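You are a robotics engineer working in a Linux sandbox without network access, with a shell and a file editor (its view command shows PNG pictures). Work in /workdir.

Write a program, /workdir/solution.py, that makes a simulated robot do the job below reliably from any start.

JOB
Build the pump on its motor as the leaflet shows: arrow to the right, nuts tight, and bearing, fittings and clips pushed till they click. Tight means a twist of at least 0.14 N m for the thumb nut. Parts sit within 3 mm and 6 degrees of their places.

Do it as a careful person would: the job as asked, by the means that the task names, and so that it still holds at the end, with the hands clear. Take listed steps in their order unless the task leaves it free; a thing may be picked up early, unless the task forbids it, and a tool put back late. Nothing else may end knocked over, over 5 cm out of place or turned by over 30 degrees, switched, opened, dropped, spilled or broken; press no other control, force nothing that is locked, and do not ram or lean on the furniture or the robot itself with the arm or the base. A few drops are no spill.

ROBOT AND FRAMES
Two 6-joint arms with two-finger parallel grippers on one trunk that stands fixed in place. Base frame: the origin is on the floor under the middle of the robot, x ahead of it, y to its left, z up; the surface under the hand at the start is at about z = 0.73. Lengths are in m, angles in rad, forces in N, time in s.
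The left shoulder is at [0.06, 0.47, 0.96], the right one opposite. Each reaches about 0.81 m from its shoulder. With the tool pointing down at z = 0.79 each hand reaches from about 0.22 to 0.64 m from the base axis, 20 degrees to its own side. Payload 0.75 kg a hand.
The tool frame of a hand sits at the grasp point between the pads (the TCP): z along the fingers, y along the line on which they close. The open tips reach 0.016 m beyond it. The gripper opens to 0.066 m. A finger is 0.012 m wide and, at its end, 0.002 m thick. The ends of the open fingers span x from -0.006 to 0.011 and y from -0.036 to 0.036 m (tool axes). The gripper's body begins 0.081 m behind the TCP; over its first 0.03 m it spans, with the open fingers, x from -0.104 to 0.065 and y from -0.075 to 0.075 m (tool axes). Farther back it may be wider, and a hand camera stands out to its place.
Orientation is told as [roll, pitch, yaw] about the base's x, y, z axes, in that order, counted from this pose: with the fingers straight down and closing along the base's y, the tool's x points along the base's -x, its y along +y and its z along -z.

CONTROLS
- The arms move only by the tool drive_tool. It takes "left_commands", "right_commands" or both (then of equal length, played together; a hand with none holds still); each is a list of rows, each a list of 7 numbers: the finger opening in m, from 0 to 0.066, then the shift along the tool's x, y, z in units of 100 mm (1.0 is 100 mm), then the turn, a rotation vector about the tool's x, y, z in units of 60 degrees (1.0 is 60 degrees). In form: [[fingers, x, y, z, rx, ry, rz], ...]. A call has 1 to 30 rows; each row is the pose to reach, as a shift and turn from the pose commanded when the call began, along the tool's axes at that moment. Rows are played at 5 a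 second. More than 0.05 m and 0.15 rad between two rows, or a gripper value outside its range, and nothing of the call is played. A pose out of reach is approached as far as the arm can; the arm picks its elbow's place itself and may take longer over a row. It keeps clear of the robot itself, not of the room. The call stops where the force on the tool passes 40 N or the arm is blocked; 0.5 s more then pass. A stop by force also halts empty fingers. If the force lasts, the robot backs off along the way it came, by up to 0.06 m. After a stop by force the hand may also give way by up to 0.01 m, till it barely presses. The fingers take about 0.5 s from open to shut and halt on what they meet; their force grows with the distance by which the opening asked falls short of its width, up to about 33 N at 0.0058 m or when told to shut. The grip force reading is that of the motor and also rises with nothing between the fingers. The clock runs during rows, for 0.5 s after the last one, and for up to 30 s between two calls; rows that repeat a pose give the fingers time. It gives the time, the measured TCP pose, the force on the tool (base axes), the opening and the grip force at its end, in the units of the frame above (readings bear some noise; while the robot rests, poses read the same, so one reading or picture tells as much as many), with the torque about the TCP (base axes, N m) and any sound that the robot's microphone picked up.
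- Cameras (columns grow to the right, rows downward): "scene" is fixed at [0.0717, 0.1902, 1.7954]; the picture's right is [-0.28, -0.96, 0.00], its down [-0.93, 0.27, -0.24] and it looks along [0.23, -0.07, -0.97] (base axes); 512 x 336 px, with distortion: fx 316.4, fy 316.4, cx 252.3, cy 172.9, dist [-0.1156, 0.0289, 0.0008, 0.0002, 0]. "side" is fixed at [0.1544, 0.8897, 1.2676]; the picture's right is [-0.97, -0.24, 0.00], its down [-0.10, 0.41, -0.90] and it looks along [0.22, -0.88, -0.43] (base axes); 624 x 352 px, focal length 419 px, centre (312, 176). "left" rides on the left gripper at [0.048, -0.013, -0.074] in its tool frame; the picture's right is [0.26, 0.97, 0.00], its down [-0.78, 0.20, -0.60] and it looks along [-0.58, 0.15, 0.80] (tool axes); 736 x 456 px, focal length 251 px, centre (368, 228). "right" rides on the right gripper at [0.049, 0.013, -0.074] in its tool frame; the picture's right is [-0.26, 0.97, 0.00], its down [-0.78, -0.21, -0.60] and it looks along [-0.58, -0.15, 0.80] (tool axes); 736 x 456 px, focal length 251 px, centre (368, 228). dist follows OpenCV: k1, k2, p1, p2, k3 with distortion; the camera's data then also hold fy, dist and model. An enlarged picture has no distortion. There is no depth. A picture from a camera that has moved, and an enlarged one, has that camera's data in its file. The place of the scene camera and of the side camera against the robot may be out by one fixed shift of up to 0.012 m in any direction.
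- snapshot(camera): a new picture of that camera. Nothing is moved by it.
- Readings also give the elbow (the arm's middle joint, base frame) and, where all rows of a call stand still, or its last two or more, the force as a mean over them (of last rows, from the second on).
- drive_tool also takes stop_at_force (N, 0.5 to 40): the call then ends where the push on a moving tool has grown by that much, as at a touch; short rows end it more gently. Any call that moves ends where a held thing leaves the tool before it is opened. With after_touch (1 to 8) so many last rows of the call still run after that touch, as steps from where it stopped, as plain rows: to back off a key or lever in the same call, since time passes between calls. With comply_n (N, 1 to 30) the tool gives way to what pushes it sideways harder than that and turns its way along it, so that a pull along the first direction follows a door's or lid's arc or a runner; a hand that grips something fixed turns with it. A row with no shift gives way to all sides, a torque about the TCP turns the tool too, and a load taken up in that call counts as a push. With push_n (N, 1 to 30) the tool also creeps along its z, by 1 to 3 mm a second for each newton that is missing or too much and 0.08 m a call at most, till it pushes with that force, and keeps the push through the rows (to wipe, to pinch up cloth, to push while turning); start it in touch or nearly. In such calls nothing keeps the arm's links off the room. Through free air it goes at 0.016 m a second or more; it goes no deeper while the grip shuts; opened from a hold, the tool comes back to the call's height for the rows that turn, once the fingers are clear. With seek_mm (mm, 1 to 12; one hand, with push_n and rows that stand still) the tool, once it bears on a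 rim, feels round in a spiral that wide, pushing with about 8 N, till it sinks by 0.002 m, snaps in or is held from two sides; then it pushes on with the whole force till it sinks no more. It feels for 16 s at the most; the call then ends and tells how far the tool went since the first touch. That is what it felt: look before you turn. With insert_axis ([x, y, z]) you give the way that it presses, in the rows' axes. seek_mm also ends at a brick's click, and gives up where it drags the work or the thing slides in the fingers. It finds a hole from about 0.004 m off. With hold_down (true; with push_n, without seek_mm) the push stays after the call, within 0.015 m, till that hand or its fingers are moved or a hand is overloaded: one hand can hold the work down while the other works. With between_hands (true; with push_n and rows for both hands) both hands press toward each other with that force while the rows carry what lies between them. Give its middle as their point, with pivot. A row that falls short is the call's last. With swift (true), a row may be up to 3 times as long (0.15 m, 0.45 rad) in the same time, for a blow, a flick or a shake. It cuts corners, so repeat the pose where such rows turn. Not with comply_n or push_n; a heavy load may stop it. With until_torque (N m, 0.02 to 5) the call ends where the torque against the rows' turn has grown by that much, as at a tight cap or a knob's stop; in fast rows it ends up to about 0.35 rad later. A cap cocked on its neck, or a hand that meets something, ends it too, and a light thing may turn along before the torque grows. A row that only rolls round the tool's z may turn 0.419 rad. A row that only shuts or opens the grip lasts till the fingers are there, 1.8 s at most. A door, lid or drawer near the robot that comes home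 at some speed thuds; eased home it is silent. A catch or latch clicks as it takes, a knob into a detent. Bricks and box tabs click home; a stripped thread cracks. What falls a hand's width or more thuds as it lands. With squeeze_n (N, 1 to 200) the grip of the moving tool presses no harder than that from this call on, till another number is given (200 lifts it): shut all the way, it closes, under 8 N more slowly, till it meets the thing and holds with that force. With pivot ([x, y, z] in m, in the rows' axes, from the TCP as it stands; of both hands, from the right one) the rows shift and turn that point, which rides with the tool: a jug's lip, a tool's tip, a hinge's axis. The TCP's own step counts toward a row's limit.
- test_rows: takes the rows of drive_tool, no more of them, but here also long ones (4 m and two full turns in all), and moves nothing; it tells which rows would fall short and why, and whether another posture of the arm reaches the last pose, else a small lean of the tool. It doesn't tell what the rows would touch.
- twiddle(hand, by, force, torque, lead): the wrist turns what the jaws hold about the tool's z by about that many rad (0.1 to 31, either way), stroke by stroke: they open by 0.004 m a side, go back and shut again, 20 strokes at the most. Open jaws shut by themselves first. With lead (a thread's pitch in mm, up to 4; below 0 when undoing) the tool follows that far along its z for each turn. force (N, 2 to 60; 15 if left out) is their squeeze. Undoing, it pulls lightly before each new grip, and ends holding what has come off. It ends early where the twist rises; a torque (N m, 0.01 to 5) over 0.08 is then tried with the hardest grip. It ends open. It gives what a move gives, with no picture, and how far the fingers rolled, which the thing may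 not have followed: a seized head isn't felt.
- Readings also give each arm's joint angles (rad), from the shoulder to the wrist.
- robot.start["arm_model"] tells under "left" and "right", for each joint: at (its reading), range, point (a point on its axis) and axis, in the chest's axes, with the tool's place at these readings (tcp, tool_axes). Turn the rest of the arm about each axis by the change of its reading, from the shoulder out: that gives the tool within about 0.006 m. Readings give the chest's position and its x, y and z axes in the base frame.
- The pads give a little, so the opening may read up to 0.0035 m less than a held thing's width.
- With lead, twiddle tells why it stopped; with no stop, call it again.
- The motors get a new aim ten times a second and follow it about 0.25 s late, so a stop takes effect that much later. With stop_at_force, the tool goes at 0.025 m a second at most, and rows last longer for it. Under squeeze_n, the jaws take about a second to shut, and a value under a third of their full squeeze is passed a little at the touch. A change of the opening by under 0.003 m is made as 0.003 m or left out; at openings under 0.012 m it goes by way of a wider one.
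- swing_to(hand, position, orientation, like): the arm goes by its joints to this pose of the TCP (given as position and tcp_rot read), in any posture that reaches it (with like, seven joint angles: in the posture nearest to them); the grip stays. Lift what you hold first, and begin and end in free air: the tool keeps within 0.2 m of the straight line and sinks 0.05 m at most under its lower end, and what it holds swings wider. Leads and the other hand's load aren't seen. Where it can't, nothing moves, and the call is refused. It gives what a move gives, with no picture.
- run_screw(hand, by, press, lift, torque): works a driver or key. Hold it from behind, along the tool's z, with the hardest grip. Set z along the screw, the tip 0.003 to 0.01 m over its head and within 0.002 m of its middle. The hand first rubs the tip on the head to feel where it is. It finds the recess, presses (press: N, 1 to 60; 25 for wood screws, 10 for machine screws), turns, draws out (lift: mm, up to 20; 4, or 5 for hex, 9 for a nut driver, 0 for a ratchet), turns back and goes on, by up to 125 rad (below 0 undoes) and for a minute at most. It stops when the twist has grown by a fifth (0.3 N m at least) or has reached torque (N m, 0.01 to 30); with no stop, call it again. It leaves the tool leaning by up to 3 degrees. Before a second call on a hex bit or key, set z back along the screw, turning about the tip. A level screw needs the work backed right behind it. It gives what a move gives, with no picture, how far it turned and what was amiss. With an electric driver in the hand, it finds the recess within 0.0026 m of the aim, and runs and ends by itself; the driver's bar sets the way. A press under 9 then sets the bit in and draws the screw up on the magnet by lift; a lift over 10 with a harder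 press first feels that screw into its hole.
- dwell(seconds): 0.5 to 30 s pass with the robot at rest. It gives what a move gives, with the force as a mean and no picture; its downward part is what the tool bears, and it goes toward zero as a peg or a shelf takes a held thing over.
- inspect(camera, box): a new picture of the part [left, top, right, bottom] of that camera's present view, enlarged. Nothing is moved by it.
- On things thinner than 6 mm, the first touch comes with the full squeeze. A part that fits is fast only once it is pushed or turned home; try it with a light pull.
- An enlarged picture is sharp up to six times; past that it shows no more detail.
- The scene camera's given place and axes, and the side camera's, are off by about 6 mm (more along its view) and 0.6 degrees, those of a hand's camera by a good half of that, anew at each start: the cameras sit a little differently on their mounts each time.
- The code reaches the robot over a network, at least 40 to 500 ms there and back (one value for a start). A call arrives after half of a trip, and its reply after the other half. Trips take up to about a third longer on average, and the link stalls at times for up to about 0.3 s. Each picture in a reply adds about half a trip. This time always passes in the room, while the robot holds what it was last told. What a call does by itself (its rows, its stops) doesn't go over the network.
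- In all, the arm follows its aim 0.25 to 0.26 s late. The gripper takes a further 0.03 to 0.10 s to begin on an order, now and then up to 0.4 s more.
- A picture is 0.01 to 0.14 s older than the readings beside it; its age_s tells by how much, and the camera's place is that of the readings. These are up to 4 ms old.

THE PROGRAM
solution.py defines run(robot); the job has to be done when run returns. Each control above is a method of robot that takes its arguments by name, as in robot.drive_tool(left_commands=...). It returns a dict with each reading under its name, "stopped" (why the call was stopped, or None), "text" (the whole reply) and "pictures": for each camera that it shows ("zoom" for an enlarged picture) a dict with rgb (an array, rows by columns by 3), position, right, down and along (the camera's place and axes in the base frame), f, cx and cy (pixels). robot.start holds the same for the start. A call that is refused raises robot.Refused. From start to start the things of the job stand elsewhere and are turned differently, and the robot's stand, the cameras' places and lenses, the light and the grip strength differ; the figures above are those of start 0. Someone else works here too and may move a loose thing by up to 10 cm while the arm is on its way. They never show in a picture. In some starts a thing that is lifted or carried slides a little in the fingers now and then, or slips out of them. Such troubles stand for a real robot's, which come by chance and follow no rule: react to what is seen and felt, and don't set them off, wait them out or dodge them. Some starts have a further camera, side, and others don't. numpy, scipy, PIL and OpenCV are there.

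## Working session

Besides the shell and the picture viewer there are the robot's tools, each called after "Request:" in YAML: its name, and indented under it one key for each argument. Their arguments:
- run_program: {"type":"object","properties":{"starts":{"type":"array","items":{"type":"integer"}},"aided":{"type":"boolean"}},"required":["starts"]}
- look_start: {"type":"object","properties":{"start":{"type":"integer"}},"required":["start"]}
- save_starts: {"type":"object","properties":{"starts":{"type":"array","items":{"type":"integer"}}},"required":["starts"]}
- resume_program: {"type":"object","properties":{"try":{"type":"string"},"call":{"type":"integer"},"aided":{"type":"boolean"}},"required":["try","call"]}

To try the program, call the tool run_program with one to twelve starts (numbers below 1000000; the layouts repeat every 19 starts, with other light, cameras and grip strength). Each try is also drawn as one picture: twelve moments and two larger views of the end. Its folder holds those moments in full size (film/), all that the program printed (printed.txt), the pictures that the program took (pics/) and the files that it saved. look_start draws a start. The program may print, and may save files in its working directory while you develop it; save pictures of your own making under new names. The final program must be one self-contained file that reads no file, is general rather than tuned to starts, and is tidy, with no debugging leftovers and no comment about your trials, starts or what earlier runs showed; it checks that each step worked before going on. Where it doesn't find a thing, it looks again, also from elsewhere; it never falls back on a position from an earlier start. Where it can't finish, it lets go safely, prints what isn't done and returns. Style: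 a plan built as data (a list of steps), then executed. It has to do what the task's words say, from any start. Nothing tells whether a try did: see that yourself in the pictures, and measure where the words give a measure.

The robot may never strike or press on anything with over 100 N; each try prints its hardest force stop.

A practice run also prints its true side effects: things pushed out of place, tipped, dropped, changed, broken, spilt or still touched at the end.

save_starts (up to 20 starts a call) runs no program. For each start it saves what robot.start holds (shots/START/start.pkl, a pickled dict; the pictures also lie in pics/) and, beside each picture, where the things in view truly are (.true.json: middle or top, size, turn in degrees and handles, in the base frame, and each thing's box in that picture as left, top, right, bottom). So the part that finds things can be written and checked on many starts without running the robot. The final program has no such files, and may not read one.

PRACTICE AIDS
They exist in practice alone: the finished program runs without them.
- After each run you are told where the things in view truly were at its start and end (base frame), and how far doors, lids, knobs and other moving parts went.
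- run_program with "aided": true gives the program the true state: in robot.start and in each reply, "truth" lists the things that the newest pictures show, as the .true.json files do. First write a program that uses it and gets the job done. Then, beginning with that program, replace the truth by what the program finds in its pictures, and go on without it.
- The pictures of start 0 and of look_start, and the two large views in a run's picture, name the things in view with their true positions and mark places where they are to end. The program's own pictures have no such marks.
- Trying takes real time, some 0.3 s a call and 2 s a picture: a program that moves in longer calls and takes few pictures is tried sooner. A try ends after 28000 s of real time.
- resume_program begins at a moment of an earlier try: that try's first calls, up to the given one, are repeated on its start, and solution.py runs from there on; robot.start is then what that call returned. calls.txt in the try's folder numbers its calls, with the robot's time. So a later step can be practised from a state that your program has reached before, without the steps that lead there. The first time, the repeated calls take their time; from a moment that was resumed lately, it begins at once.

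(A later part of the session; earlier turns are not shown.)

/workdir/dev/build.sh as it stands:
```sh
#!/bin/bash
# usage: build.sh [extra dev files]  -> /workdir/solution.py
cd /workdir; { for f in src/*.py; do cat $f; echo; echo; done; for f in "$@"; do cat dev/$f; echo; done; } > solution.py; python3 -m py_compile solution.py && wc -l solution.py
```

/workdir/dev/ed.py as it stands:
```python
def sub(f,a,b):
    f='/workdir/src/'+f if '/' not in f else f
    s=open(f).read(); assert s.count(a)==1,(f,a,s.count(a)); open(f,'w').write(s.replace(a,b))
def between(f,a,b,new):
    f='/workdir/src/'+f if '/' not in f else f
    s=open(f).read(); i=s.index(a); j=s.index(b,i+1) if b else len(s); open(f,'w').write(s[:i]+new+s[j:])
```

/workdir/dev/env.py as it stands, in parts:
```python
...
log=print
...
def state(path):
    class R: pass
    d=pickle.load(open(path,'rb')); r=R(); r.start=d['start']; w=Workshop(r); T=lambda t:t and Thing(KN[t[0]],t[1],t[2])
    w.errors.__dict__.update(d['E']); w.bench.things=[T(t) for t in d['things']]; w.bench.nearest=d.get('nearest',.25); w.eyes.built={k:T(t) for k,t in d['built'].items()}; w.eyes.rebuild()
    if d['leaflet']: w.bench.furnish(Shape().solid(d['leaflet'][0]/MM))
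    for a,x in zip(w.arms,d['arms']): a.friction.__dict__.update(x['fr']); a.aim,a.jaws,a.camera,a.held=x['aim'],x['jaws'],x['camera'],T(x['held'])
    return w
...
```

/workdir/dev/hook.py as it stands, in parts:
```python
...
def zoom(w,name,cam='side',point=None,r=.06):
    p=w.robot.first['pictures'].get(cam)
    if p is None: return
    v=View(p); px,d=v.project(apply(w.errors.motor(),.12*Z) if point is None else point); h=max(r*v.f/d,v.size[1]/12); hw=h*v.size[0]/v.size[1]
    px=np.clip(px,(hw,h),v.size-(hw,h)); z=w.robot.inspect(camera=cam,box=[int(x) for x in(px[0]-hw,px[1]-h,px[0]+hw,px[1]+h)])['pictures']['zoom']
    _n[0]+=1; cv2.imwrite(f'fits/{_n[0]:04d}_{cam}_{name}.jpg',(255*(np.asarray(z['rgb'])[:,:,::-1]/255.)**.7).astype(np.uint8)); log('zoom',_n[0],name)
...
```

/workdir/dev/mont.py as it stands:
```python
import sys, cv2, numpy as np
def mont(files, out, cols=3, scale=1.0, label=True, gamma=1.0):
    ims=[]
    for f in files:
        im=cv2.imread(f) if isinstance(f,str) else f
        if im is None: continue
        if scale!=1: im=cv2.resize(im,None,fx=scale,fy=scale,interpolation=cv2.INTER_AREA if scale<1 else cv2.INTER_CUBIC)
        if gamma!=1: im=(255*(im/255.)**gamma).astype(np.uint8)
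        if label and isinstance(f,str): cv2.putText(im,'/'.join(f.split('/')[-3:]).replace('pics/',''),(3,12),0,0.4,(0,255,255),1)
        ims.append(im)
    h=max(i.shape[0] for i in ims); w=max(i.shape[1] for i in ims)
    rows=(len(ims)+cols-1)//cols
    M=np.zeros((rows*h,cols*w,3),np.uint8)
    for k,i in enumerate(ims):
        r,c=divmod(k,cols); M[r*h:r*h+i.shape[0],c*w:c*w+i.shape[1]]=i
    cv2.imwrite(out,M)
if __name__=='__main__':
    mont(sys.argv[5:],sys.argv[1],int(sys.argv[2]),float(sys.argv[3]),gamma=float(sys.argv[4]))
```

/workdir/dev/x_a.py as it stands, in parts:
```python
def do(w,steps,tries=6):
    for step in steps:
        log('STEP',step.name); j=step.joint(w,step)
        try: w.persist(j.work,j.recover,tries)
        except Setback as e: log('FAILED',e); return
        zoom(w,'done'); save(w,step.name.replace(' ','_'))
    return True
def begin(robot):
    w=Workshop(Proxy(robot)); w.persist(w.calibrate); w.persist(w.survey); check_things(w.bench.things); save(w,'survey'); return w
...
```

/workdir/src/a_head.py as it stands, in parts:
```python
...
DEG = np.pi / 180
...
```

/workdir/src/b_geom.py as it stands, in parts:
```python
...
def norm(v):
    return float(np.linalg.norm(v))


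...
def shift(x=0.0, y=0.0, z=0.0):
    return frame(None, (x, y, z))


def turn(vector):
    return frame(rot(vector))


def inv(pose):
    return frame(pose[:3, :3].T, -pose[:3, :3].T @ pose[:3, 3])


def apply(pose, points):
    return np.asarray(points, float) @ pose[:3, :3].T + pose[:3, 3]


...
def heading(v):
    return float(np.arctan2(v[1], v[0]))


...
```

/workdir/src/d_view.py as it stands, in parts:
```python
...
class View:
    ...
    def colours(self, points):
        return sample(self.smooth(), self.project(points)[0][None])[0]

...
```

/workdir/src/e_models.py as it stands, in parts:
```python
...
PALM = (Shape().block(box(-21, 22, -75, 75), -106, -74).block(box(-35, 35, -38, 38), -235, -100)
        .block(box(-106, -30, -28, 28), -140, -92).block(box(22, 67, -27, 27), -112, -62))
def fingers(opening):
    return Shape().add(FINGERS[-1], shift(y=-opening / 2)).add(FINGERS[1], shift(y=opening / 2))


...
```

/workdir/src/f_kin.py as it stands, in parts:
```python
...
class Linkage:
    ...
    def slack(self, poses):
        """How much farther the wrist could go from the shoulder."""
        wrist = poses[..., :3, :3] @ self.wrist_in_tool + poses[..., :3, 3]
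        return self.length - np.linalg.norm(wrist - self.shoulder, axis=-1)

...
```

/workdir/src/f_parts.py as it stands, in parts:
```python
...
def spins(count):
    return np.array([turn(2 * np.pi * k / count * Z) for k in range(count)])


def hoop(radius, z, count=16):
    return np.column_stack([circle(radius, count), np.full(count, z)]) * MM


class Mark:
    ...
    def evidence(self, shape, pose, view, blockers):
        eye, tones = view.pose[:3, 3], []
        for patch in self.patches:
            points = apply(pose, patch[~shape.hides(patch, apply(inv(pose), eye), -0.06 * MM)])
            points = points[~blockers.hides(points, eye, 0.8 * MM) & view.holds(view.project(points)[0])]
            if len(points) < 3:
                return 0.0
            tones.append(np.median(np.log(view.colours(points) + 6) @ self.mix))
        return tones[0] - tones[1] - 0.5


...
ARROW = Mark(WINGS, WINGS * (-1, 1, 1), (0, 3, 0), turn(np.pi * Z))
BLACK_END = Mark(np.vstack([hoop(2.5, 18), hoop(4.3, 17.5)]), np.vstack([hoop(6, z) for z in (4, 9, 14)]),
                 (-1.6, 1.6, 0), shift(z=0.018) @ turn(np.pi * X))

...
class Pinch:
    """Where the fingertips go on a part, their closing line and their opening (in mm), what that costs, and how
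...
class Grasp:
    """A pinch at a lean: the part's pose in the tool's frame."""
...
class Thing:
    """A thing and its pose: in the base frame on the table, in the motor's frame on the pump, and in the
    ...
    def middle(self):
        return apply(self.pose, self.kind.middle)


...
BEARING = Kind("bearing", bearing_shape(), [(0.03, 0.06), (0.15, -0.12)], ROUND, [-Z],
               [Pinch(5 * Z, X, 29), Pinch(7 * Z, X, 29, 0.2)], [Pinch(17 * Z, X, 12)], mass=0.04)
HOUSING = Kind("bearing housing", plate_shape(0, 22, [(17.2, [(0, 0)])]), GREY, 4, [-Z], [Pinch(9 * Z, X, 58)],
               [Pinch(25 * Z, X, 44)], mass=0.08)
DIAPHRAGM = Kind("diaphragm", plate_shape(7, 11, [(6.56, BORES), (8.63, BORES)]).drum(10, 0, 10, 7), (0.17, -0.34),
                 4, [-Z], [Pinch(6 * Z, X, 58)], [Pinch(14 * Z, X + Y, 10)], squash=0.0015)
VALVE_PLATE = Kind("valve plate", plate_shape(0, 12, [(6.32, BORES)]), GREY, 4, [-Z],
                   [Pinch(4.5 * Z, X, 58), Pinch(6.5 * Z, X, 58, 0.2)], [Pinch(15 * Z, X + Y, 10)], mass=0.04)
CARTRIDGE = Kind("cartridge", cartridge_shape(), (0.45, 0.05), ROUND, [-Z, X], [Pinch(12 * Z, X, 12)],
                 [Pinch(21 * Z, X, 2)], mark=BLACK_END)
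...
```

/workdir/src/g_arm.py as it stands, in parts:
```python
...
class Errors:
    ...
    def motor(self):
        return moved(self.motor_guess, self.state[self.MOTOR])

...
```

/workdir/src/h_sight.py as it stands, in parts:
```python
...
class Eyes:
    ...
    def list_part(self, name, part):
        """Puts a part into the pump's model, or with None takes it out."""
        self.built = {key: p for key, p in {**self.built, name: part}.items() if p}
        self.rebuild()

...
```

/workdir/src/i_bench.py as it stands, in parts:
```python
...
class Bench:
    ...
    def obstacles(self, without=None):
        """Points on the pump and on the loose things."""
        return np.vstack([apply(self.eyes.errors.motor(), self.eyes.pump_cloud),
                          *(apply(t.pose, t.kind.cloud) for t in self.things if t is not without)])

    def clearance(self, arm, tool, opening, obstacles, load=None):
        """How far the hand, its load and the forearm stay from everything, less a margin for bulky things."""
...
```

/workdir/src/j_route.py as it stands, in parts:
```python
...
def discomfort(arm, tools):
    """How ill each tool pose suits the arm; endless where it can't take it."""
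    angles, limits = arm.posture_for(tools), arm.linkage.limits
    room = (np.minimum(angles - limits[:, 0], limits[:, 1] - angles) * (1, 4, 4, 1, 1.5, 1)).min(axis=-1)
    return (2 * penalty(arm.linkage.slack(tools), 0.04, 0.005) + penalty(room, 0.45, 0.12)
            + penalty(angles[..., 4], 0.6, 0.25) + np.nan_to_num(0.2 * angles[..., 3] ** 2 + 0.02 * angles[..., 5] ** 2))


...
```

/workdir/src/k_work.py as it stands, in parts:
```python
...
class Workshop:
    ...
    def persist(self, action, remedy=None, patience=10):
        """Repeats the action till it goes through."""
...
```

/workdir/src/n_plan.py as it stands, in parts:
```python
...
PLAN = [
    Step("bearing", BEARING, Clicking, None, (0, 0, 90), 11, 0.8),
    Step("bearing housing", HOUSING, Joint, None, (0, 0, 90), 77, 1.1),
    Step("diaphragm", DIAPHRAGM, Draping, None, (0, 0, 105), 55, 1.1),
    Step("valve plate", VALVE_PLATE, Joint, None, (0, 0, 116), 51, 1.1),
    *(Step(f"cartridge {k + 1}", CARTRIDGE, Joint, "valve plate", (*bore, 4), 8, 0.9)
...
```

Request:
run_program:
  starts: [15,16,10,12]
  aided: true

```text
start 15: the program ran to its end; ended at 164 s after 89 calls; force stops 0; side effects: none; picture: runs/037_start15/film.png
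truly, at the start (base frame, m): bearing housing middle [0.333, -0.119, 0.741], turned 80.0 degrees; pump diaphragm middle [0.654, -0.39, 0.735], turned -88.0 degrees; valve plate middle [0.667, 0.196, 0.736], turned 155.0 degrees; valve cartridge middle [0.36, -0.024, 0.739], turned -173.0 degrees; valve cartridge middle [0.544, -0.166, 0.749], turned 5.0 degrees; valve cartridge middle [0.441, -0.101, 0.739], turned -62.0 degrees; valve cartridge middle [0.324, 0.156, 0.739], turned -132.0 degrees; pump cover middle [0.391, -0.562, 0.745], turned -124.0 degrees; drive bearing middle [0.302, -0.048, 0.737], turned 118.0 degrees; thumb nut middle [0.36, -0.259, 0.737], turned 48.0 degrees; thumb nut middle [0.326, -0.385, 0.737], turned 95.0 degrees; thumb nut middle [0.613, -0.307, 0.737], turned 62.0 degrees; thumb nut middle [0.551, -0.357, 0.737], turned -125.0 degrees; port fitting middle [0.437, 0.215, 0.742], turned 90.0 degrees; port clip middle [0.5, -0.374, 0.737], turned -22.0 degrees; port fitting middle [0.407, -0.379, 0.742], turned 115.0 degrees
truly, at the end (base frame, m): bearing housing middle [0.333, -0.119, 0.741], turned 80.0 degrees; pump diaphragm middle [0.654, -0.39, 0.735], turned -88.0 degrees; valve plate middle [0.667, 0.196, 0.736], turned 155.0 degrees; valve cartridge middle [0.36, -0.024, 0.739], turned -173.0 degrees; valve cartridge middle [0.544, -0.166, 0.749], turned 5.0 degrees; valve cartridge middle [0.441, -0.101, 0.739], turned -62.0 degrees; pump cover middle [0.391, -0.562, 0.745], turned -124.0 degrees; drive bearing middle [0.302, -0.048, 0.737], turned 118.0 degrees; thumb nut middle [0.36, -0.259, 0.737], turned 48.0 degrees; thumb nut middle [0.326, -0.385, 0.737], turned 95.0 degrees; thumb nut middle [0.613, -0.307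, 0.737], turned 62.0 degrees; thumb nut middle [0.551, -0.357, 0.737], turned -125.0 degrees; port fitting middle [0.437, 0.215, 0.742], turned 90.0 degrees; port clip middle [0.5, -0.374, 0.737], turned -22.0 degrees; port fitting middle [0.407, -0.379, 0.742], turned 115.0 degrees; port clip middle [0.576, -0.489, 0.737], turned -128.0 degrees

start 16: the program ran to its end; ended at 160 s after 90 calls; force stops 0; side effects: none; picture: runs/037_start16/film.png
truly, at the start (base frame, m): bearing housing middle [0.263, -0.192, 0.741], turned 71.0 degrees; pump diaphragm middle [0.554, -0.069, 0.735], turned 20.0 degrees; valve plate middle [0.456, 0.103, 0.736], turned -26.0 degrees; valve cartridge middle [0.239, -0.025, 0.739], turned 85.0 degrees; valve cartridge middle [0.315, 0.063, 0.739], turned -177.0 degrees; valve cartridge middle [0.285, -0.028, 0.739], turned 27.0 degrees; valve cartridge middle [0.419, -0.045, 0.749], turned -116.0 degrees; pump cover middle [0.502, -0.27, 0.745], turned -114.0 degrees; drive bearing middle [0.229, 0.113, 0.737], turned 173.0 degrees; thumb nut middle [0.284, -0.078, 0.737], turned 173.0 degrees; thumb nut middle [0.352, -0.214, 0.737], turned 75.0 degrees; thumb nut middle [0.419, -0.228, 0.737], turned -148.0 degrees; thumb nut middle [0.397, -0.305, 0.737], turned -162.0 degrees; port fitting middle [0.347, 0.321, 0.742], turned 99.0 degrees; port clip middle [0.344, -0.417, 0.737], turned 18.0 degrees; port fitting middle [0.304, -0.285, 0.742], turned 112.0 degrees
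truly, at the end (base frame, m): bearing housing middle [0.263, -0.192, 0.741], turned 71.0 degrees; pump diaphragm middle [0.554, -0.069, 0.735], turned 20.0 degrees; valve plate middle [0.456, 0.103, 0.736], turned -26.0 degrees; valve cartridge middle [0.239, -0.025, 0.739], turned 85.0 degrees; valve cartridge middle [0.315, 0.063, 0.739], turned -177.0 degrees; valve cartridge middle [0.285, -0.028, 0.739], turned 27.0 degrees; valve cartridge middle [0.419, -0.045, 0.749], turned -116.0 degrees; pump cover middle [0.502, -0.27, 0.745], turned -114.0 degrees; drive bearing middle [0.229, 0.113, 0.737], turned 173.0 degrees; thumb nut middle [0.284, -0.078, 0.737], turned 173.0 degrees; thumb nut middle [0.352, -0.214, 0.737], turned 75.0 degrees; thumb nut middle [0.419, -0.228, 0.737], turned -148.0 degrees; thumb nut middle [0.397, -0.305, 0.737], turned -162.0 degrees; port fitting middle [0.347, 0.321, 0.742], turned 99.0 degrees; port clip middle [0.344, -0.417, 0.737], turned 18.0 degrees; port fitting middle [0.304, -0.285, 0.742], turned 112.0 degrees

start 10: the program ran to its end; ended at 149 s after 89 calls; force stops 0; side effects: none; picture: runs/037_start10/film.png
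truly, at the start (base frame, m): bearing housing middle [0.274, -0.134, 0.741], turned 130.0 degrees; pump diaphragm middle [0.229, 0.002, 0.735], turned 109.0 degrees; valve plate middle [0.252, 0.141, 0.736], turned -171.0 degrees; valve cartridge middle [0.332, -0.036, 0.739], turned 115.0 degrees; valve cartridge middle [0.372, 0.173, 0.748], turned -128.0 degrees; valve cartridge middle [0.325, 0.248, 0.739], turned -153.0 degrees; valve cartridge middle [0.437, 0.018, 0.739], turned -16.0 degrees; pump cover middle [0.249, -0.469, 0.745], turned 113.0 degrees; drive bearing middle [0.35, 0.051, 0.737], turned -155.0 degrees; thumb nut middle [0.326, -0.25, 0.737], turned 81.0 degrees; thumb nut middle [0.357, -0.198, 0.737], turned -82.0 degrees; thumb nut middle [0.525, -0.197, 0.737], turned 83.0 degrees; thumb nut middle [0.281, -0.27, 0.737], turned 79.0 degrees; port fitting middle [0.488, 0.339, 0.742], turned 125.0 degrees; port clip middle [0.344, -0.341, 0.737], turned -20.0 degrees; port fitting middle [0.337, -0.412, 0.742], turned 80.0 degrees
truly, at the end (base frame, m): bearing housing middle [0.274, -0.134, 0.741], turned 130.0 degrees; pump diaphragm middle [0.229, 0.002, 0.735], turned 109.0 degrees; valve plate middle [0.252, 0.141, 0.736], turned -171.0 degrees; valve cartridge middle [0.332, -0.036, 0.739], turned 115.0 degrees; valve cartridge middle [0.372, 0.173, 0.748], turned -128.0 degrees; valve cartridge middle [0.325, 0.248, 0.739], turned -153.0 degrees; valve cartridge middle [0.437, 0.018, 0.739], turned -16.0 degrees; pump cover middle [0.249, -0.469, 0.745], turned 113.0 degrees; drive bearing middle [0.35, 0.051, 0.737], turned -155.0 degrees; thumb nut middle [0.326, -0.25, 0.737], turned 81.0 degrees; thumb nut middle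 [0.357, -0.198, 0.737], turned -82.0 degrees; thumb nut middle [0.525, -0.197, 0.737], turned 83.0 degrees; thumb nut middle [0.281, -0.27, 0.737], turned 79.0 degrees; port fitting middle [0.488, 0.339, 0.742], turned 125.0 degrees; port clip middle [0.344, -0.341, 0.737], turned -20.0 degrees; port fitting middle [0.337, -0.412, 0.742], turned 80.0 degrees

start 12: the program ran to its end; ended at 137 s after 95 calls; force stops 0; side effects: none; picture: runs/037_start12/film.png
truly, at the start (base frame, m): bearing housing middle [0.333, 0.129, 0.741], turned 177.0 degrees; pump diaphragm middle [0.654, 0.439, 0.735], turned 61.0 degrees; valve plate middle [0.33, 0.612, 0.736], turned 161.0 degrees; valve cartridge middle [0.374, 0.346, 0.736], turned -31.0 degrees; valve cartridge middle [0.475, 0.292, 0.739], turned 48.0 degrees; valve cartridge middle [0.359, 0.194, 0.739], turned 121.0 degrees; valve cartridge middle [0.555, 0.097, 0.739], turned 148.0 degrees; pump cover middle [0.514, 0.022, 0.745], turned 42.0 degrees; drive bearing middle [0.306, 0.251, 0.737], turned 70.0 degrees; thumb nut middle [0.297, -0.047, 0.737], turned 63.0 degrees; thumb nut middle [0.273, 0.072, 0.737], turned 15.0 degrees; thumb nut middle [0.373, 0.027, 0.737], turned 51.0 degrees; thumb nut middle [0.459, -0.093, 0.737], turned 175.0 degrees; port fitting middle [0.435, 0.587, 0.742], turned 127.0 degrees; port clip middle [0.4, -0.06, 0.737], turned -172.0 degrees; port fitting middle [0.324, -0.11, 0.742], turned 92.0 degrees
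truly, at the end (base frame, m): bearing housing middle [0.333, 0.129, 0.741], turned 177.0 degrees; pump diaphragm middle [0.654, 0.439, 0.735], turned 61.0 degrees; valve plate middle [0.33, 0.612, 0.736], turned 161.0 degrees; valve cartridge middle [0.374, 0.346, 0.736], turned -31.0 degrees; valve cartridge middle [0.475, 0.292, 0.739], turned 48.0 degrees; valve cartridge middle [0.359, 0.194, 0.739], turned 121.0 degrees; valve cartridge middle [0.555, 0.097, 0.739], turned 148.0 degrees; pump cover middle [0.514, 0.022, 0.745], turned 42.0 degrees; drive bearing middle [0.306, 0.251, 0.737], turned 70.0 degrees; thumb nut middle [0.297, -0.047, 0.737], turned 63.0 degrees; thumb nut middle [0.273, 0.072, 0.737], turned 15.0 degrees; thumb nut middle [0.373, 0.027, 0.737], turned 51.0 degrees; thumb nut middle [0.459, -0.093, 0.737], turned 175.0 degrees; port fitting middle [0.435, 0.587, 0.742], turned 127.0 degrees; port clip middle [0.4, -0.06, 0.737], turned -172.0 degrees; port fitting middle [0.324, -0.11, 0.742], turned 92.0 degrees
```

```bash
cd /workdir; for s in 15 16 10 12; do echo == $s; grep -E 'MISSING|WRONG|EXTRA|SETBACK|SAVED|ok  valve cart' runs/037_start$s/out.txt | cut -c1-120; done; cd dev; cat > t49.py <<'E'
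from env import *
import env
for s in (15,16,10,12):
    w=state(f'../runs/037_start{s}/state_survey.pkl'); m=w.errors.motor()
    print(s,m[:3,3]*1000,[(apply(inv(m),t.middle())*1000).round() for t in w.bench.things if t.kind is CARTRIDGE])
E
python3 t49.py
```

```text
== 15
[89 111s] ok  valve cartridge cartridge [ 2.04  2.46 -1.08] 0 0
[89 111s] ok  valve cartridge cartridge [ 0.9   0.96 -1.28] 0 0
[89 111s] ok  valve cartridge cartridge [ 0.28  2.53 -1.  ] 0 0
[89 111s] ok  valve cartridge cartridge [ 3.71  3.37 -0.28] 0 0
[89 111s] EXTRA holder [443.67  75.24 735.53]
[89 111s] EXTRA clip [ 576.09 -492.84  733.18]
[89 111s] SAVED survey call 89 clock None
== 16
[90 107s] ok  valve cartridge cartridge [ 1.13  0.32 -0.44] 0 1
[90 107s] ok  valve cartridge cartridge [ 1.58  0.94 -0.43] 0 0
[90 107s] ok  valve cartridge cartridge [ 2.09  0.44 -0.53] 0 1
[90 107s] WRONG valve cartridge cartridge [ 1.05  1.36 -0.69] 0 180
[90 107s] EXTRA holder [341.77 173.99 734.55]
[90 107s] EXTRA clip [ 480.93 -520.84  734.09]
[90 107s] SAVED survey call 90 clock None
== 10
[89 105s] ok  valve cartridge cartridge [-4.82 -3.8  -0.72] 0 1
[89 105s] ok  valve cartridge cartridge [-3.42 -3.28 -0.77] 0 0
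[89 105s] ok  valve cartridge cartridge [-2.99 -3.69 -0.64] 0 0
[89 105s] ok  valve cartridge cartridge [-6.24 -2.15 -0.84] 0 1
[89 105s] EXTRA clip [ 470.19 -320.31  735.85]
[89 105s] EXTRA holder [383.32 154.78 736.8 ]
[89 105s] SAVED survey call 89 clock None
== 12
[95 104s] ok  valve cartridge cartridge [ 2.97  6.09 -1.74] 90 91
[95 104s] ok  valve cartridge cartridge [3.52 5.1  0.05] 0 1
[95 104s] ok  valve cartridge cartridge [ 5.19  2.68 -0.07] 0 0
[95 104s] ok  valve cartridge cartridge [ 6.71  6.6  -1.85] 0 0
[95 104s] EXTRA clip [ 562.21 -189.76  744.32]
[95 104s] EXTRA holder [413.39 416.25 735.53]
[95 104s] SAVED survey call 95 clock None
15 [ 509.627 -200.075  731.996] [array([-69., 101.,   6.]), array([35., 35., 16.]), array([-185.,  358.,    7.]), array([-149.,  177.,    6.])]
16 [411.542 -98.595 732.184] [array([ 9., 55., 16.]), array([-94., 163.,   6.]), array([-124.,   72.,    6.]), array([-171.,   75.,    6.])]
10 [ 403.545 -104.102  732.326] [array([ 26., 120.,   6.]), array([-84., 348.,   6.]), array([-77.,  64.,   6.]), array([-37., 274.,  15.])]
12 [463.49  155.458 732.336] [array([-99.,  42.,   7.]), array([ 16., 142.,   7.]), array([ 98., -53.,   5.]), array([-85., 197.,   2.])]
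```

```bash
cd /workdir; grep -B2 -A1 'mark cartridge' runs/037_start16/out.txt | grep -E 'mark|cartridge [0-9]' | cut -c1-120;  grep -h 'mark cartridge' runs/037_start1[052]/out.txt | cut -d' ' -f3- | tr '\n' ';'; python3 dev/mont.py dev/m.png 3 0.6 1 runs/037_start16/fits/*cartridge.jpg runs/037_start15/fits/*cartridge.jpg
```

```text
[56 71s] cartridge 25 s=0.74 z=0.8 n=84 [420.07 -43.72 739.31]
[56 71s]    mark cartridge -0.21 0.0
[68 82s] cartridge 36 s=0.80 z=0.6 n=89 [316.61  63.87 729.57]
[68 82s]    mark cartridge 0.45 0.0
[70 84s] cartridge 38 s=0.81 z=0.8 n=93 [287.12 -27.69 729.47]
[70 84s]    mark cartridge 0.13 0.0
[71 85s] cartridge 39 s=0.80 z=1.0 n=104 [240.15 -24.85 729.57]
[71 85s]    mark cartridge 0.25 0.0
   mark cartridge 0.49 0.0;   mark cartridge 0.7 0.0;   mark cartridge 0.34 0.0;   mark cartridge 0.3 0.0;   mark cartridge 0.41 0.0;   mark cartridge 0.69 0.0;   mark cartridge 0.26 0.0;   mark cartridge 0.57 0.0;   mark cartridge 0.41 0.0;   mark cartridge 0.22 0.0;   mark cartridge 0.73 0.0;   mark cartridge 0.32 0.0;
```

View /workdir/dev/m.png

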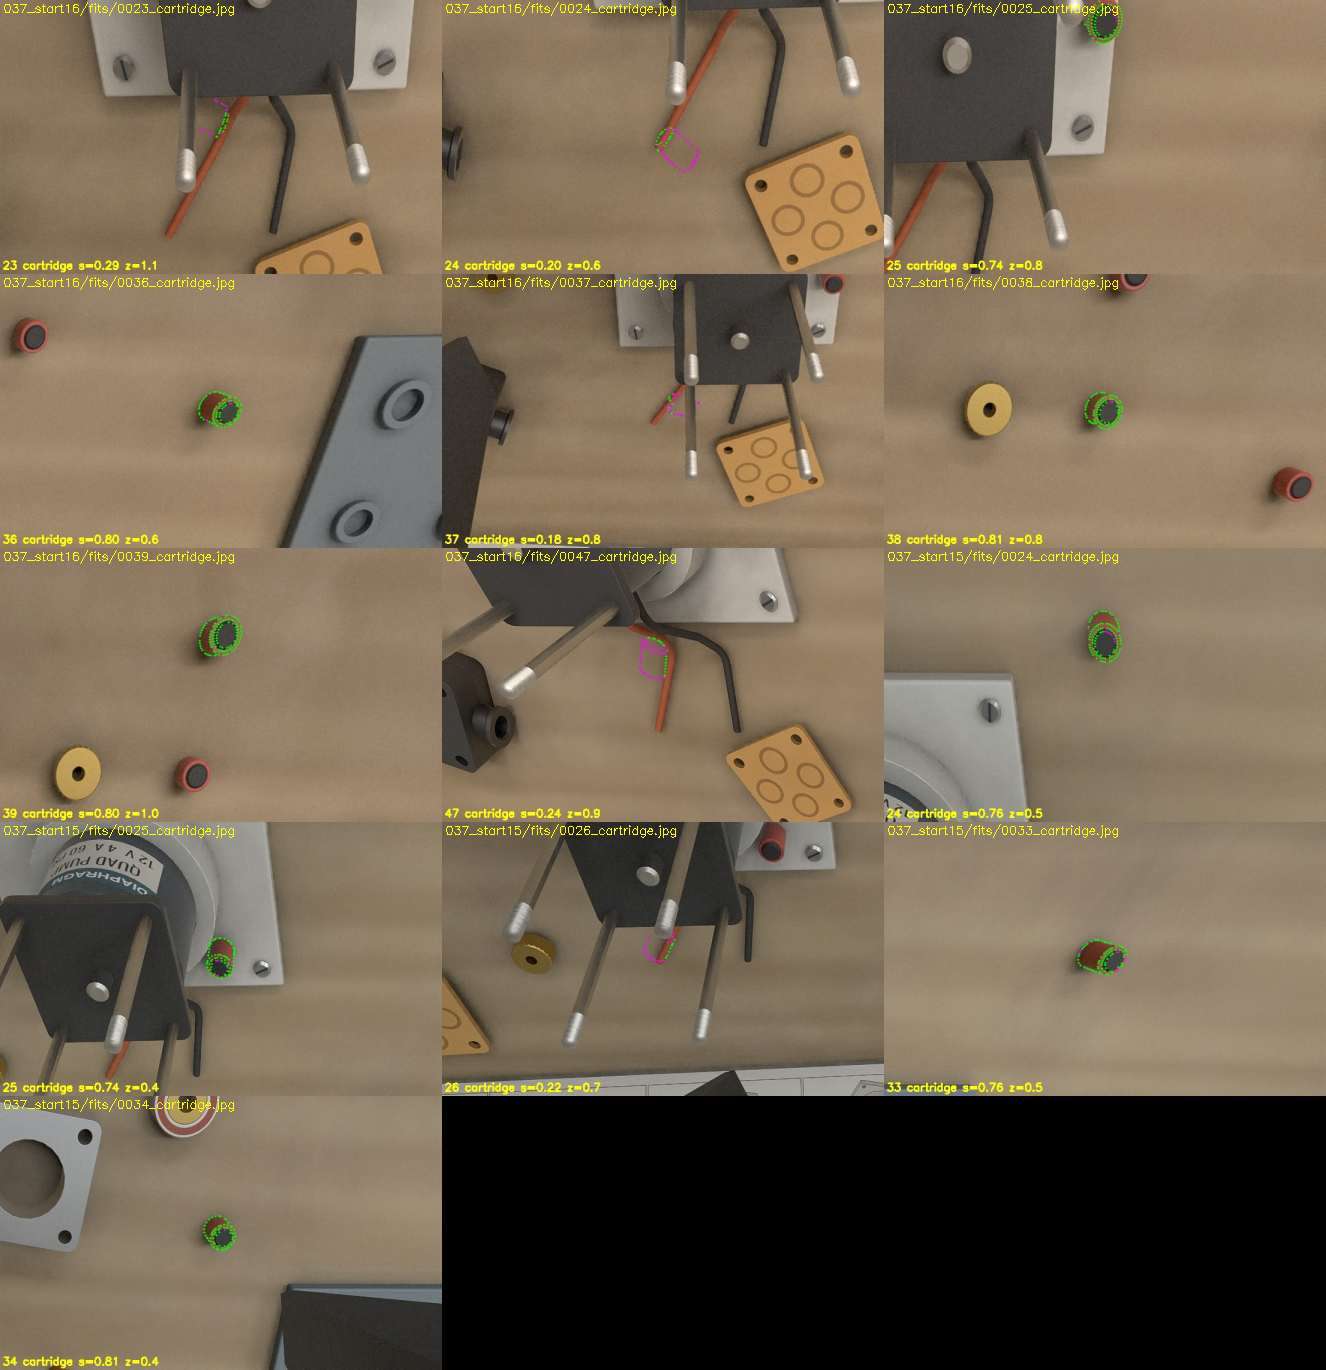

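```bash
cd /workdir/dev; python3 - <<'E'
from ed import *
sub('f_parts.py','''        for patch in self.patches:
''','''        for patch, share in zip(self.patches, (0.5, 0.2)):
''')
sub('f_parts.py','tones.append(np.median(np.log(view.colours(points) + 6) @ self.mix))','tones.append(np.quantile(np.log(view.colours(points) + 6) @ self.mix, share))')
sub('f_parts.py','''np.vstack([hoop(6, z) for z in (4, 9, 14)]),
                 (-1.6''','''
                 np.vstack([hoop(6, 5), hoop(6, 12), hoop(5.4, 17)]), (-1.6''')
sub('f_parts.py','hoop(4.3, 17.5)]), \n','hoop(4.3, 17.5)]),\n')
E
cat > t50.py <<'E'
from env import *
import env
env.log=lambda *a:None
for s in (15,16):
    w=state(f'../runs/037_start{s}/state_survey.pkl'); m=w.errors.motor(); b=w.bench
    for st in PLAN[:7]:
        j=st.joint(w,st); w.eyes.list_part(st.name,Thing(st.kind,j.place))
    c=min((t for t in b.things if t.kind is CARTRIDGE),key=lambda t:norm(t.middle()-m[:3,3]))
    b.things=[t for t in b.things if t.kind not in (BEARING,HOUSING,DIAPHRAGM,VALVE_PLATE,CARTRIDGE)]
    P=shift(*c.middle()[:2],.74); ob=b.obstacles(); print(s,w.arms[0].linkage.length,w.arms[0].linkage.wrist_in_tool)
    for z in (12,15):
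      res=[]
      for a in w.arms:
        for lean in np.arange(-75,76,7.5):
          for roll in (0,-12,12,-24,24):
            g=Grasp(Pinch(z*Z,X*np.cos(roll*DEG)+Z*np.sin(roll*DEG),12),lean*DEG)
            T=P@spins(48)@inv(g.pose); d=discomfort(a,T)
            for k in np.flatnonzero(np.isfinite(d)):
                res.append((b.clearance(a,T[k],.018,ob)*1000,b.clearance(a,T[k],.022,ob)*1000,a.side,lean,roll,k*7.5,d[k],heading(-T[k][:3,2])/DEG))
      for roll0 in (True,False):
        print(' z',z,'roll0',roll0)
        for r in sorted([r for r in res if (r[4]==0)==roll0],key=lambda r:-r[0])[:5]: print('   ',[round(x,1) if not isinstance(x,str) else x for x in map(lambda x:x if isinstance(x,str) else float(x),r)])
E
time python3 t50.py
```

```text
15 0.6058777733565888 [-0.  -0.  -0.2]
 z 12 roll0 True
    [-2.8, -3.4, 'right', 45.0, 0.0, 37.5, 1.3, 127.5]
    [-3.8, -3.9, 'right', 45.0, 0.0, 45.0, 0.2, 135.0]
    [-3.9, -4.2, 'right', -52.5, 0.0, 225.0, 0.5, 135.0]
    [-3.9, -4.1, 'right', 52.5, 0.0, 45.0, 0.4, 135.0]
    [-4.0, -4.4, 'right', 52.5, 0.0, 52.5, 0.3, 142.5]
 z 12 roll0 False
    [-2.8, -3.1, 'right', 30.0, -24.0, 67.5, 0.3, 141.0]
    [-3.3, -3.6, 'right', 37.5, -12.0, 60.0, 0.2, 139.9]
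    [-3.5, -4.3, 'right', -37.5, 12.0, 240.0, 0.2, 139.9]
    [-3.6, -2.8, 'right', 37.5, -12.0, 52.5, 0.7, 132.4]
    [-3.7, -5.1, 'right', 45.0, -12.0, 67.5, 0.4, 149.8]
 z 15 roll0 True
    [-2.0, -2.9, 'right', 45.0, 0.0, 37.5, 1.2, 127.5]
    [-3.2, -3.7, 'right', 45.0, 0.0, 45.0, 0.2, 135.0]
    [-3.3, -3.5, 'right', -52.5, 0.0, 225.0, 0.4, 135.0]
    [-3.3, -3.4, 'right', 52.5, 0.0, 45.0, 0.3, 135.0]
    [-3.5, -4.6, 'right', 52.5, 0.0, 52.5, 0.3, 142.5]
 z 15 roll0 False
    [-2.5, -2.5, 'right', 37.5, -12.0, 60.0, 0.2, 139.9]
    [-2.6, -2.1, 'right', 30.0, -24.0, 67.5, 0.3, 141.0]
    [-3.0, -2.6, 'right', 37.5, -12.0, 52.5, 0.6, 132.4]
    [-3.3, -3.4, 'right', 45.0, -12.0, 60.0, 0.3, 142.3]
    [-3.3, -3.2, 'right', -37.5, 12.0, 240.0, 0.2, 139.9]
16 0.605896546171344 [-0.   0.  -0.2]
 z 12 roll0 True
    [7.4, 7.4, 'left', -37.5, 0.0, 180.0, 0.2, 90.0]
    [7.4, 7.2, 'left', -37.5, 0.0, 165.0, 0.2, 75.0]
    [7.1, 7.1, 'left', -45.0, 0.0, 180.0, 0.3, 90.0]
    [7.1, 7.1, 'left', -37.5, 0.0, 187.5, 0.3, 97.5]
    [7.1, 7.1, 'left', -37.5, 0.0, 172.5, 0.2, 82.5]
 z 12 roll0 False
    [7.4, 7.2, 'left', 45.0, 24.0, 322.5, 0.1, 99.2]
    [7.0, 6.1, 'left', -52.5, -24.0, 135.0, 0.1, 81.8]
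    [6.9, 5.8, 'left', 0.0, -24.0, 30.0, 0.1, 77.6]
    [6.8, 6.4, 'left', 52.5, 24.0, 315.0, 0.2, 81.8]
    [6.8, 6.5, 'left', 45.0, 24.0, 330.0, 0.1, 106.7]
 z 15 roll0 True
    [9.8, 9.8, 'left', -45.0, 0.0, 180.0, 0.3, 90.0]
    [9.8, 9.8, 'left', -37.5, 0.0, 180.0, 0.2, 90.0]
    [9.6, 9.6, 'left', 52.5, 0.0, 0.0, 0.5, 90.0]
    [9.5, 9.5, 'left', -37.5, 0.0, 172.5, 0.2, 82.5]
    [9.4, 9.4, 'left', -45.0, 0.0, 187.5, 0.5, 97.5]
 z 15 roll0 False
    [9.0, 8.8, 'left', -52.5, -12.0, 165.0, 0.2, 88.7]
    [9.0, 9.0, 'left', -52.5, -12.0, 157.5, 0.2, 81.2]
    [8.8, 8.6, 'left', 52.5, 24.0, 330.0, 0.2, 96.8]
    [8.8, 8.8, 'left', 52.5, 12.0, 330.0, 0.2, 73.7]
    [8.7, 8.7, 'left', 52.5, 12.0, 337.5, 0.2, 81.2]
real	1m22.065s
user	1m22.295s
sys	0m0.060s
```

```bash
cd /workdir/dev; cat > t51.py <<'E'
from env import *
import env
env.log=lambda *a:None
s=15
w=state(f'../runs/037_start{s}/state_survey.pkl'); m=w.errors.motor(); b=w.bench
c=min((t for t in b.things if t.kind is CARTRIDGE),key=lambda t:norm(t.middle()-m[:3,3]))
b.things=[t for t in b.things if t.kind not in (BEARING,HOUSING,DIAPHRAGM,VALVE_PLATE,CARTRIDGE)]
P=shift(*c.middle()[:2],.74); a=w.arms[1]
def worst(shape,pts):
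    d=np.min([(p[:,:3]@pts.T+p[:,3:]).max(axis=0) for p in shape.solids],axis=0); k=d.argmin(); return d[k],k
for built in (0,4):
  for st in PLAN[:built]:
    j=st.joint(w,st); w.eyes.list_part(st.name,Thing(st.kind,j.place))
  ob=b.obstacles()
  for z,lean,yaw in [(12,45,37.5),(12,45,45),(15,45,45),(12,37.5,30),(12,37.5,37.5),(12,52.5,45),(12,60,45),(12,-52.5,225),(12,-45,225),(12,-45,217.5),(12,-60,225),(12,30,30),(12,30,15)]:
    g=Grasp(Pinch(z*Z,X,12),lean*DEG); T=P@turn(yaw*DEG*Z)@inv(g.pose); L=apply(inv(T),ob); out=[]
    for sh in (fingers(.018),fingers(.022),PALM):
        d,k=worst(sh,L); out.append(f'{d*1000:.1f} at {(apply(inv(m),ob[k])*1000).round()} tool {(L[k]*1000).round()}')
    print(built,z,lean,yaw,f'slack {a.linkage.slack(T)*1000:.0f}',' | '.join(out[::2]),out[1][:5])
E
python3 t51.py
```

```text
0 12 45 37.5 slack 25 -2.8 at [19. 33. 32.] tool [ -0. -14.   2.] | 6.0 at [ 21.  24. 164.] tool [-100.  -18.  -86.] -3.4 
0 12 45 45 slack 44 -3.8 at [12. 36. 32.] tool [  6. -16.  -4.] | 4.4 at [ 21.  24. 164.] tool [-98. -18. -88.] -3.9 
0 15 45 45 slack 45 -3.2 at [15. 35. 32.] tool [  6. -15.  -0.] | 6.5 at [ 21.  24. 164.] tool [-96. -18. -85.] -3.7 
0 12 37.5 30 slack 13 -2.1 at [23. 30. 32.] tool [ -4. -13.   6.] | -5.0 at [ 21.  24. 164.] tool [-87. -18. -97.] -2.9 
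0 12 37.5 37.5 slack 29 -2.9 at [19. 33. 32.] tool [  1. -14.   2.] | -6.4 at [ 21.  24. 164.] tool [-86. -18. -98.] -3.5 
0 12 52.5 45 slack 41 -3.9 at [12. 36. 32.] tool [  3. -16.  -5.] | 16.5 at [-28.  27.  90.] tool [-29. -51. -58.] -4.1 
0 12 60 45 slack 36 -3.8 at [12. 36. 32.] tool [  0. -16.  -4.] | 15.6 at [-53.  62.   6.] tool [ 55. -43. -48.] -4.2 
0 12 -52.5 225 slack 40 -3.9 at [12. 36. 32.] tool [ 2. 16. -5.] | 12.0 at [-14.  29.  90.] tool [ 39.  39. -51.] -4.2 
0 12 -45 225 slack 44 -3.8 at [12. 36. 32.] tool [-1. 16. -4.] | 5.5 at [ 21.  24. 121.] tool [ 73.  18. -57.] -3.9 
0 12 -45 217.5 slack 24 -2.8 at [19. 33. 32.] tool [ 5. 14.  2.] | 7.2 at [ 21.  24. 121.] tool [ 74.  18. -55.] -3.4 
0 12 -60 225 slack 35 -3.8 at [12. 36. 32.] tool [ 4. 16. -4.] | 15.2 at [-16.  29.  90.] tool [ 47.  40. -47.] -4.2 
0 12 30 30 slack 19 -3.2 at [ 6. 29. 73.] tool [-16. -28. -35.] | -12.5 at [ 24.  23. 164.] tool [ -74.  -16. -107.] -4.2 
0 12 30 15 slack -7 -1.2 at [21. 31. 32.] tool [ -4. -14.   6.] | -12.7 at [ 24.  23. 164.] tool [ -77.  -14. -105.] -2.0 
4 12 45 37.5 slack 25 -2.8 at [19. 33. 32.] tool [ -0. -14.   2.] | 6.0 at [ 21.  24. 164.] tool [-100.  -18.  -86.] -3.4 
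4 12 45 45 slack 44 -3.8 at [12. 36. 32.] tool [  6. -16.  -4.] | 4.4 at [ 21.  24. 164.] tool [-98. -18. -88.] -3.9 
4 15 45 45 slack 45 -3.2 at [15. 35. 32.] tool [  6. -15.  -0.] | 6.0 at [-27.  28. 103.] tool [-26. -49. -68.] -3.7 
4 12 37.5 30 slack 13 -2.1 at [23. 30. 32.] tool [ -4. -13.   6.] | -5.0 at [ 21.  24. 164.] tool [-87. -18. -97.] -2.9 
4 12 37.5 37.5 slack 29 -2.9 at [19. 33. 32.] tool [  1. -14.   2.] | -6.4 at [ 21.  24. 164.] tool [-86. -18. -98.] -3.5 
4 12 52.5 45 slack 41 -3.9 at [12. 36. 32.] tool [  3. -16.  -5.] | 14.1 at [-24.  29.  96.] tool [-35. -46. -60.] -4.1 
4 12 60 45 slack 36 -3.8 at [12. 36. 32.] tool [  0. -16.  -4.] | 15.6 at [-53.  62.   6.] tool [ 55. -43. -48.] -4.2 
4 12 -52.5 225 slack 40 -3.9 at [12. 36. 32.] tool [ 2. 16. -5.] | 1.9 at [  0.  29. 119.] tool [ 68.  29. -61.] -4.2 
4 12 -45 225 slack 44 -3.8 at [12. 36. 32.] tool [-1. 16. -4.] | -3.0 at [  8.  29. 122.] tool [ 64.  23. -67.] -3.9 
4 12 -45 217.5 slack 24 -2.8 at [19. 33. 32.] tool [ 5. 14.  2.] | -0.8 at [  8.  29. 122.] tool [ 66.  25. -64.] -3.4 
4 12 -60 225 slack 35 -3.8 at [12. 36. 32.] tool [ 4. 16. -4.] | 7.5 at [ -8.  29. 116.] tool [ 72.  34. -55.] -4.2 
4 12 30 30 slack 19 -3.2 at [ 6. 29. 73.] tool [-16. -28. -35.] | -12.5 at [ 24.  23. 164.] tool [ -74.  -16. -107.] -4.2 
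4 12 30 15 slack -7 -1.2 at [21. 31. 32.] tool [ -4. -14.   6.] | -12.7 at [ 24.  23. 164.] tool [ -77.  -14. -105.] -2.0 
```

```bash
cd /workdir/dev; cat > x_t.py <<'E'
def run(robot):
    w=begin(robot)
    do(w,PLAN,5)
    w.persist(w.stand_down,patience=3); zoom(w,'end')
E
./build.sh hook.py x_a.py x_t.py
```

```text
2289 solution.py
```

Request:
run_program:
  starts: [0,12]
  aided: true

```text
start 0: the program ran to its end; ended at 708 s after 389 calls; force stops 0; side effects: quad valve on the floor; picture: runs/038_start0/film.png
truly, at the start (base frame, m): bearing housing middle [0.259, 0.318, 0.741], turned -129.0 degrees; pump diaphragm middle [0.614, 0.382, 0.735], turned 68.0 degrees; valve plate middle [0.376, 0.145, 0.736], turned -18.0 degrees; valve cartridge middle [0.248, 0.166, 0.739], turned -177.0 degrees; valve cartridge middle [0.295, 0.192, 0.739], turned 119.0 degrees; valve cartridge middle [0.541, 0.153, 0.739], turned 93.0 degrees; valve cartridge middle [0.386, -0.007, 0.736], turned -105.0 degrees; pump cover middle [0.27, -0.081, 0.745], turned -123.0 degrees; drive bearing middle [0.349, -0.015, 0.737], turned 174.0 degrees; thumb nut middle [0.363, -0.102, 0.737], turned 104.0 degrees; thumb nut middle [0.344, -0.186, 0.737], turned 27.0 degrees; thumb nut middle [0.477, -0.168, 0.737], turned -171.0 degrees; thumb nut middle [0.41, -0.11, 0.737], turned 145.0 degrees; port fitting middle [0.505, 0.257, 0.742], turned 76.0 degrees; port clip middle [0.561, -0.21, 0.737], turned 168.0 degrees; port fitting middle [0.311, -0.244, 0.742], turned 54.0 degrees
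truly, at the end (base frame, m): bearing housing middle [0.46, -0.001, 0.833], turned -90.0 degrees; pump diaphragm middle [0.459, -0.001, 0.842], turned -1.0 degrees; valve plate middle [0.46, -0.001, 0.854], turned 0.0 degrees; valve cartridge middle [0.46, -0.017, 0.861], turned 90.0 degrees; valve cartridge middle [0.46, 0.015, 0.862], turned -142.0 degrees; valve cartridge middle [0.476, -0.001, 0.861], turned 114.0 degrees; valve cartridge middle [0.129, 0.55, 0.006], turned -4.0 degrees; pump cover middle [0.27, -0.081, 0.745], turned -123.0 degrees; drive bearing middle [0.46, 0.0, 0.829], turned -114.0 degrees; thumb nut middle [0.363, -0.102, 0.737], turned 104.0 degrees; thumb nut middle [0.344, -0.186, 0.737], turned 27.0 degrees; thumb nut middle [0.477, -0.168, 0.737], turned -171.0 degrees; thumb nut middle [0.41, -0.11, 0.737], turned 145.0 degrees; port fitting middle [0.505, 0.257, 0.742], turned 76.0 degrees; port clip middle [0.561, -0.21, 0.737], turned 168.0 degrees; port fitting middle [0.311, -0.244, 0.742], turned 54.0 degrees

start 12: the program ran to its end; ended at 389 s after 264 calls; force stops 0; side effects: none; picture: runs/038_start12/film.png
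truly, at the start (base frame, m): bearing housing middle [0.333, 0.129, 0.741], turned 177.0 degrees; pump diaphragm middle [0.654, 0.439, 0.735], turned 61.0 degrees; valve plate middle [0.33, 0.612, 0.736], turned 161.0 degrees; valve cartridge middle [0.374, 0.346, 0.736], turned -31.0 degrees; valve cartridge middle [0.475, 0.292, 0.739], turned 48.0 degrees; valve cartridge middle [0.359, 0.194, 0.739], turned 121.0 degrees; valve cartridge middle [0.555, 0.097, 0.739], turned 148.0 degrees; pump cover middle [0.514, 0.022, 0.745], turned 42.0 degrees; drive bearing middle [0.306, 0.251, 0.737], turned 70.0 degrees; thumb nut middle [0.297, -0.047, 0.737], turned 63.0 degrees; thumb nut middle [0.273, 0.072, 0.737], turned 15.0 degrees; thumb nut middle [0.373, 0.027, 0.737], turned 51.0 degrees; thumb nut middle [0.459, -0.093, 0.737], turned 175.0 degrees; port fitting middle [0.435, 0.587, 0.742], turned 127.0 degrees; port clip middle [0.4, -0.06, 0.737], turned -172.0 degrees; port fitting middle [0.324, -0.11, 0.742], turned 92.0 degrees
truly, at the end (base frame, m): bearing housing middle [0.461, 0.15, 0.833], turned -180.0 degrees; pump diaphragm middle [0.46, 0.151, 0.842], turned 90.0 degrees; valve plate middle [0.446, 0.151, 0.877], turned 146.0 degrees; valve cartridge middle [0.374, 0.346, 0.736], turned -31.0 degrees; valve cartridge middle [0.475, 0.292, 0.739], turned 48.0 degrees; valve cartridge middle [0.359, 0.194, 0.739], turned 121.0 degrees; valve cartridge middle [0.555, 0.097, 0.739], turned 148.0 degrees; pump cover middle [0.514, 0.022, 0.745], turned 42.0 degrees; drive bearing middle [0.46, 0.15, 0.829], turned -94.0 degrees; thumb nut middle [0.297, -0.047, 0.737], turned 63.0 degrees; thumb nut middle [0.273, 0.072, 0.737], turned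 15.0 degrees; thumb nut middle [0.373, 0.027, 0.737], turned 51.0 degrees; thumb nut middle [0.459, -0.093, 0.737], turned 175.0 degrees; port fitting middle [0.435, 0.587, 0.742], turned 127.0 degrees; port clip middle [0.4, -0.06, 0.737], turned -172.0 degrees; port fitting middle [0.324, -0.11, 0.742], turned 92.0 degrees
```

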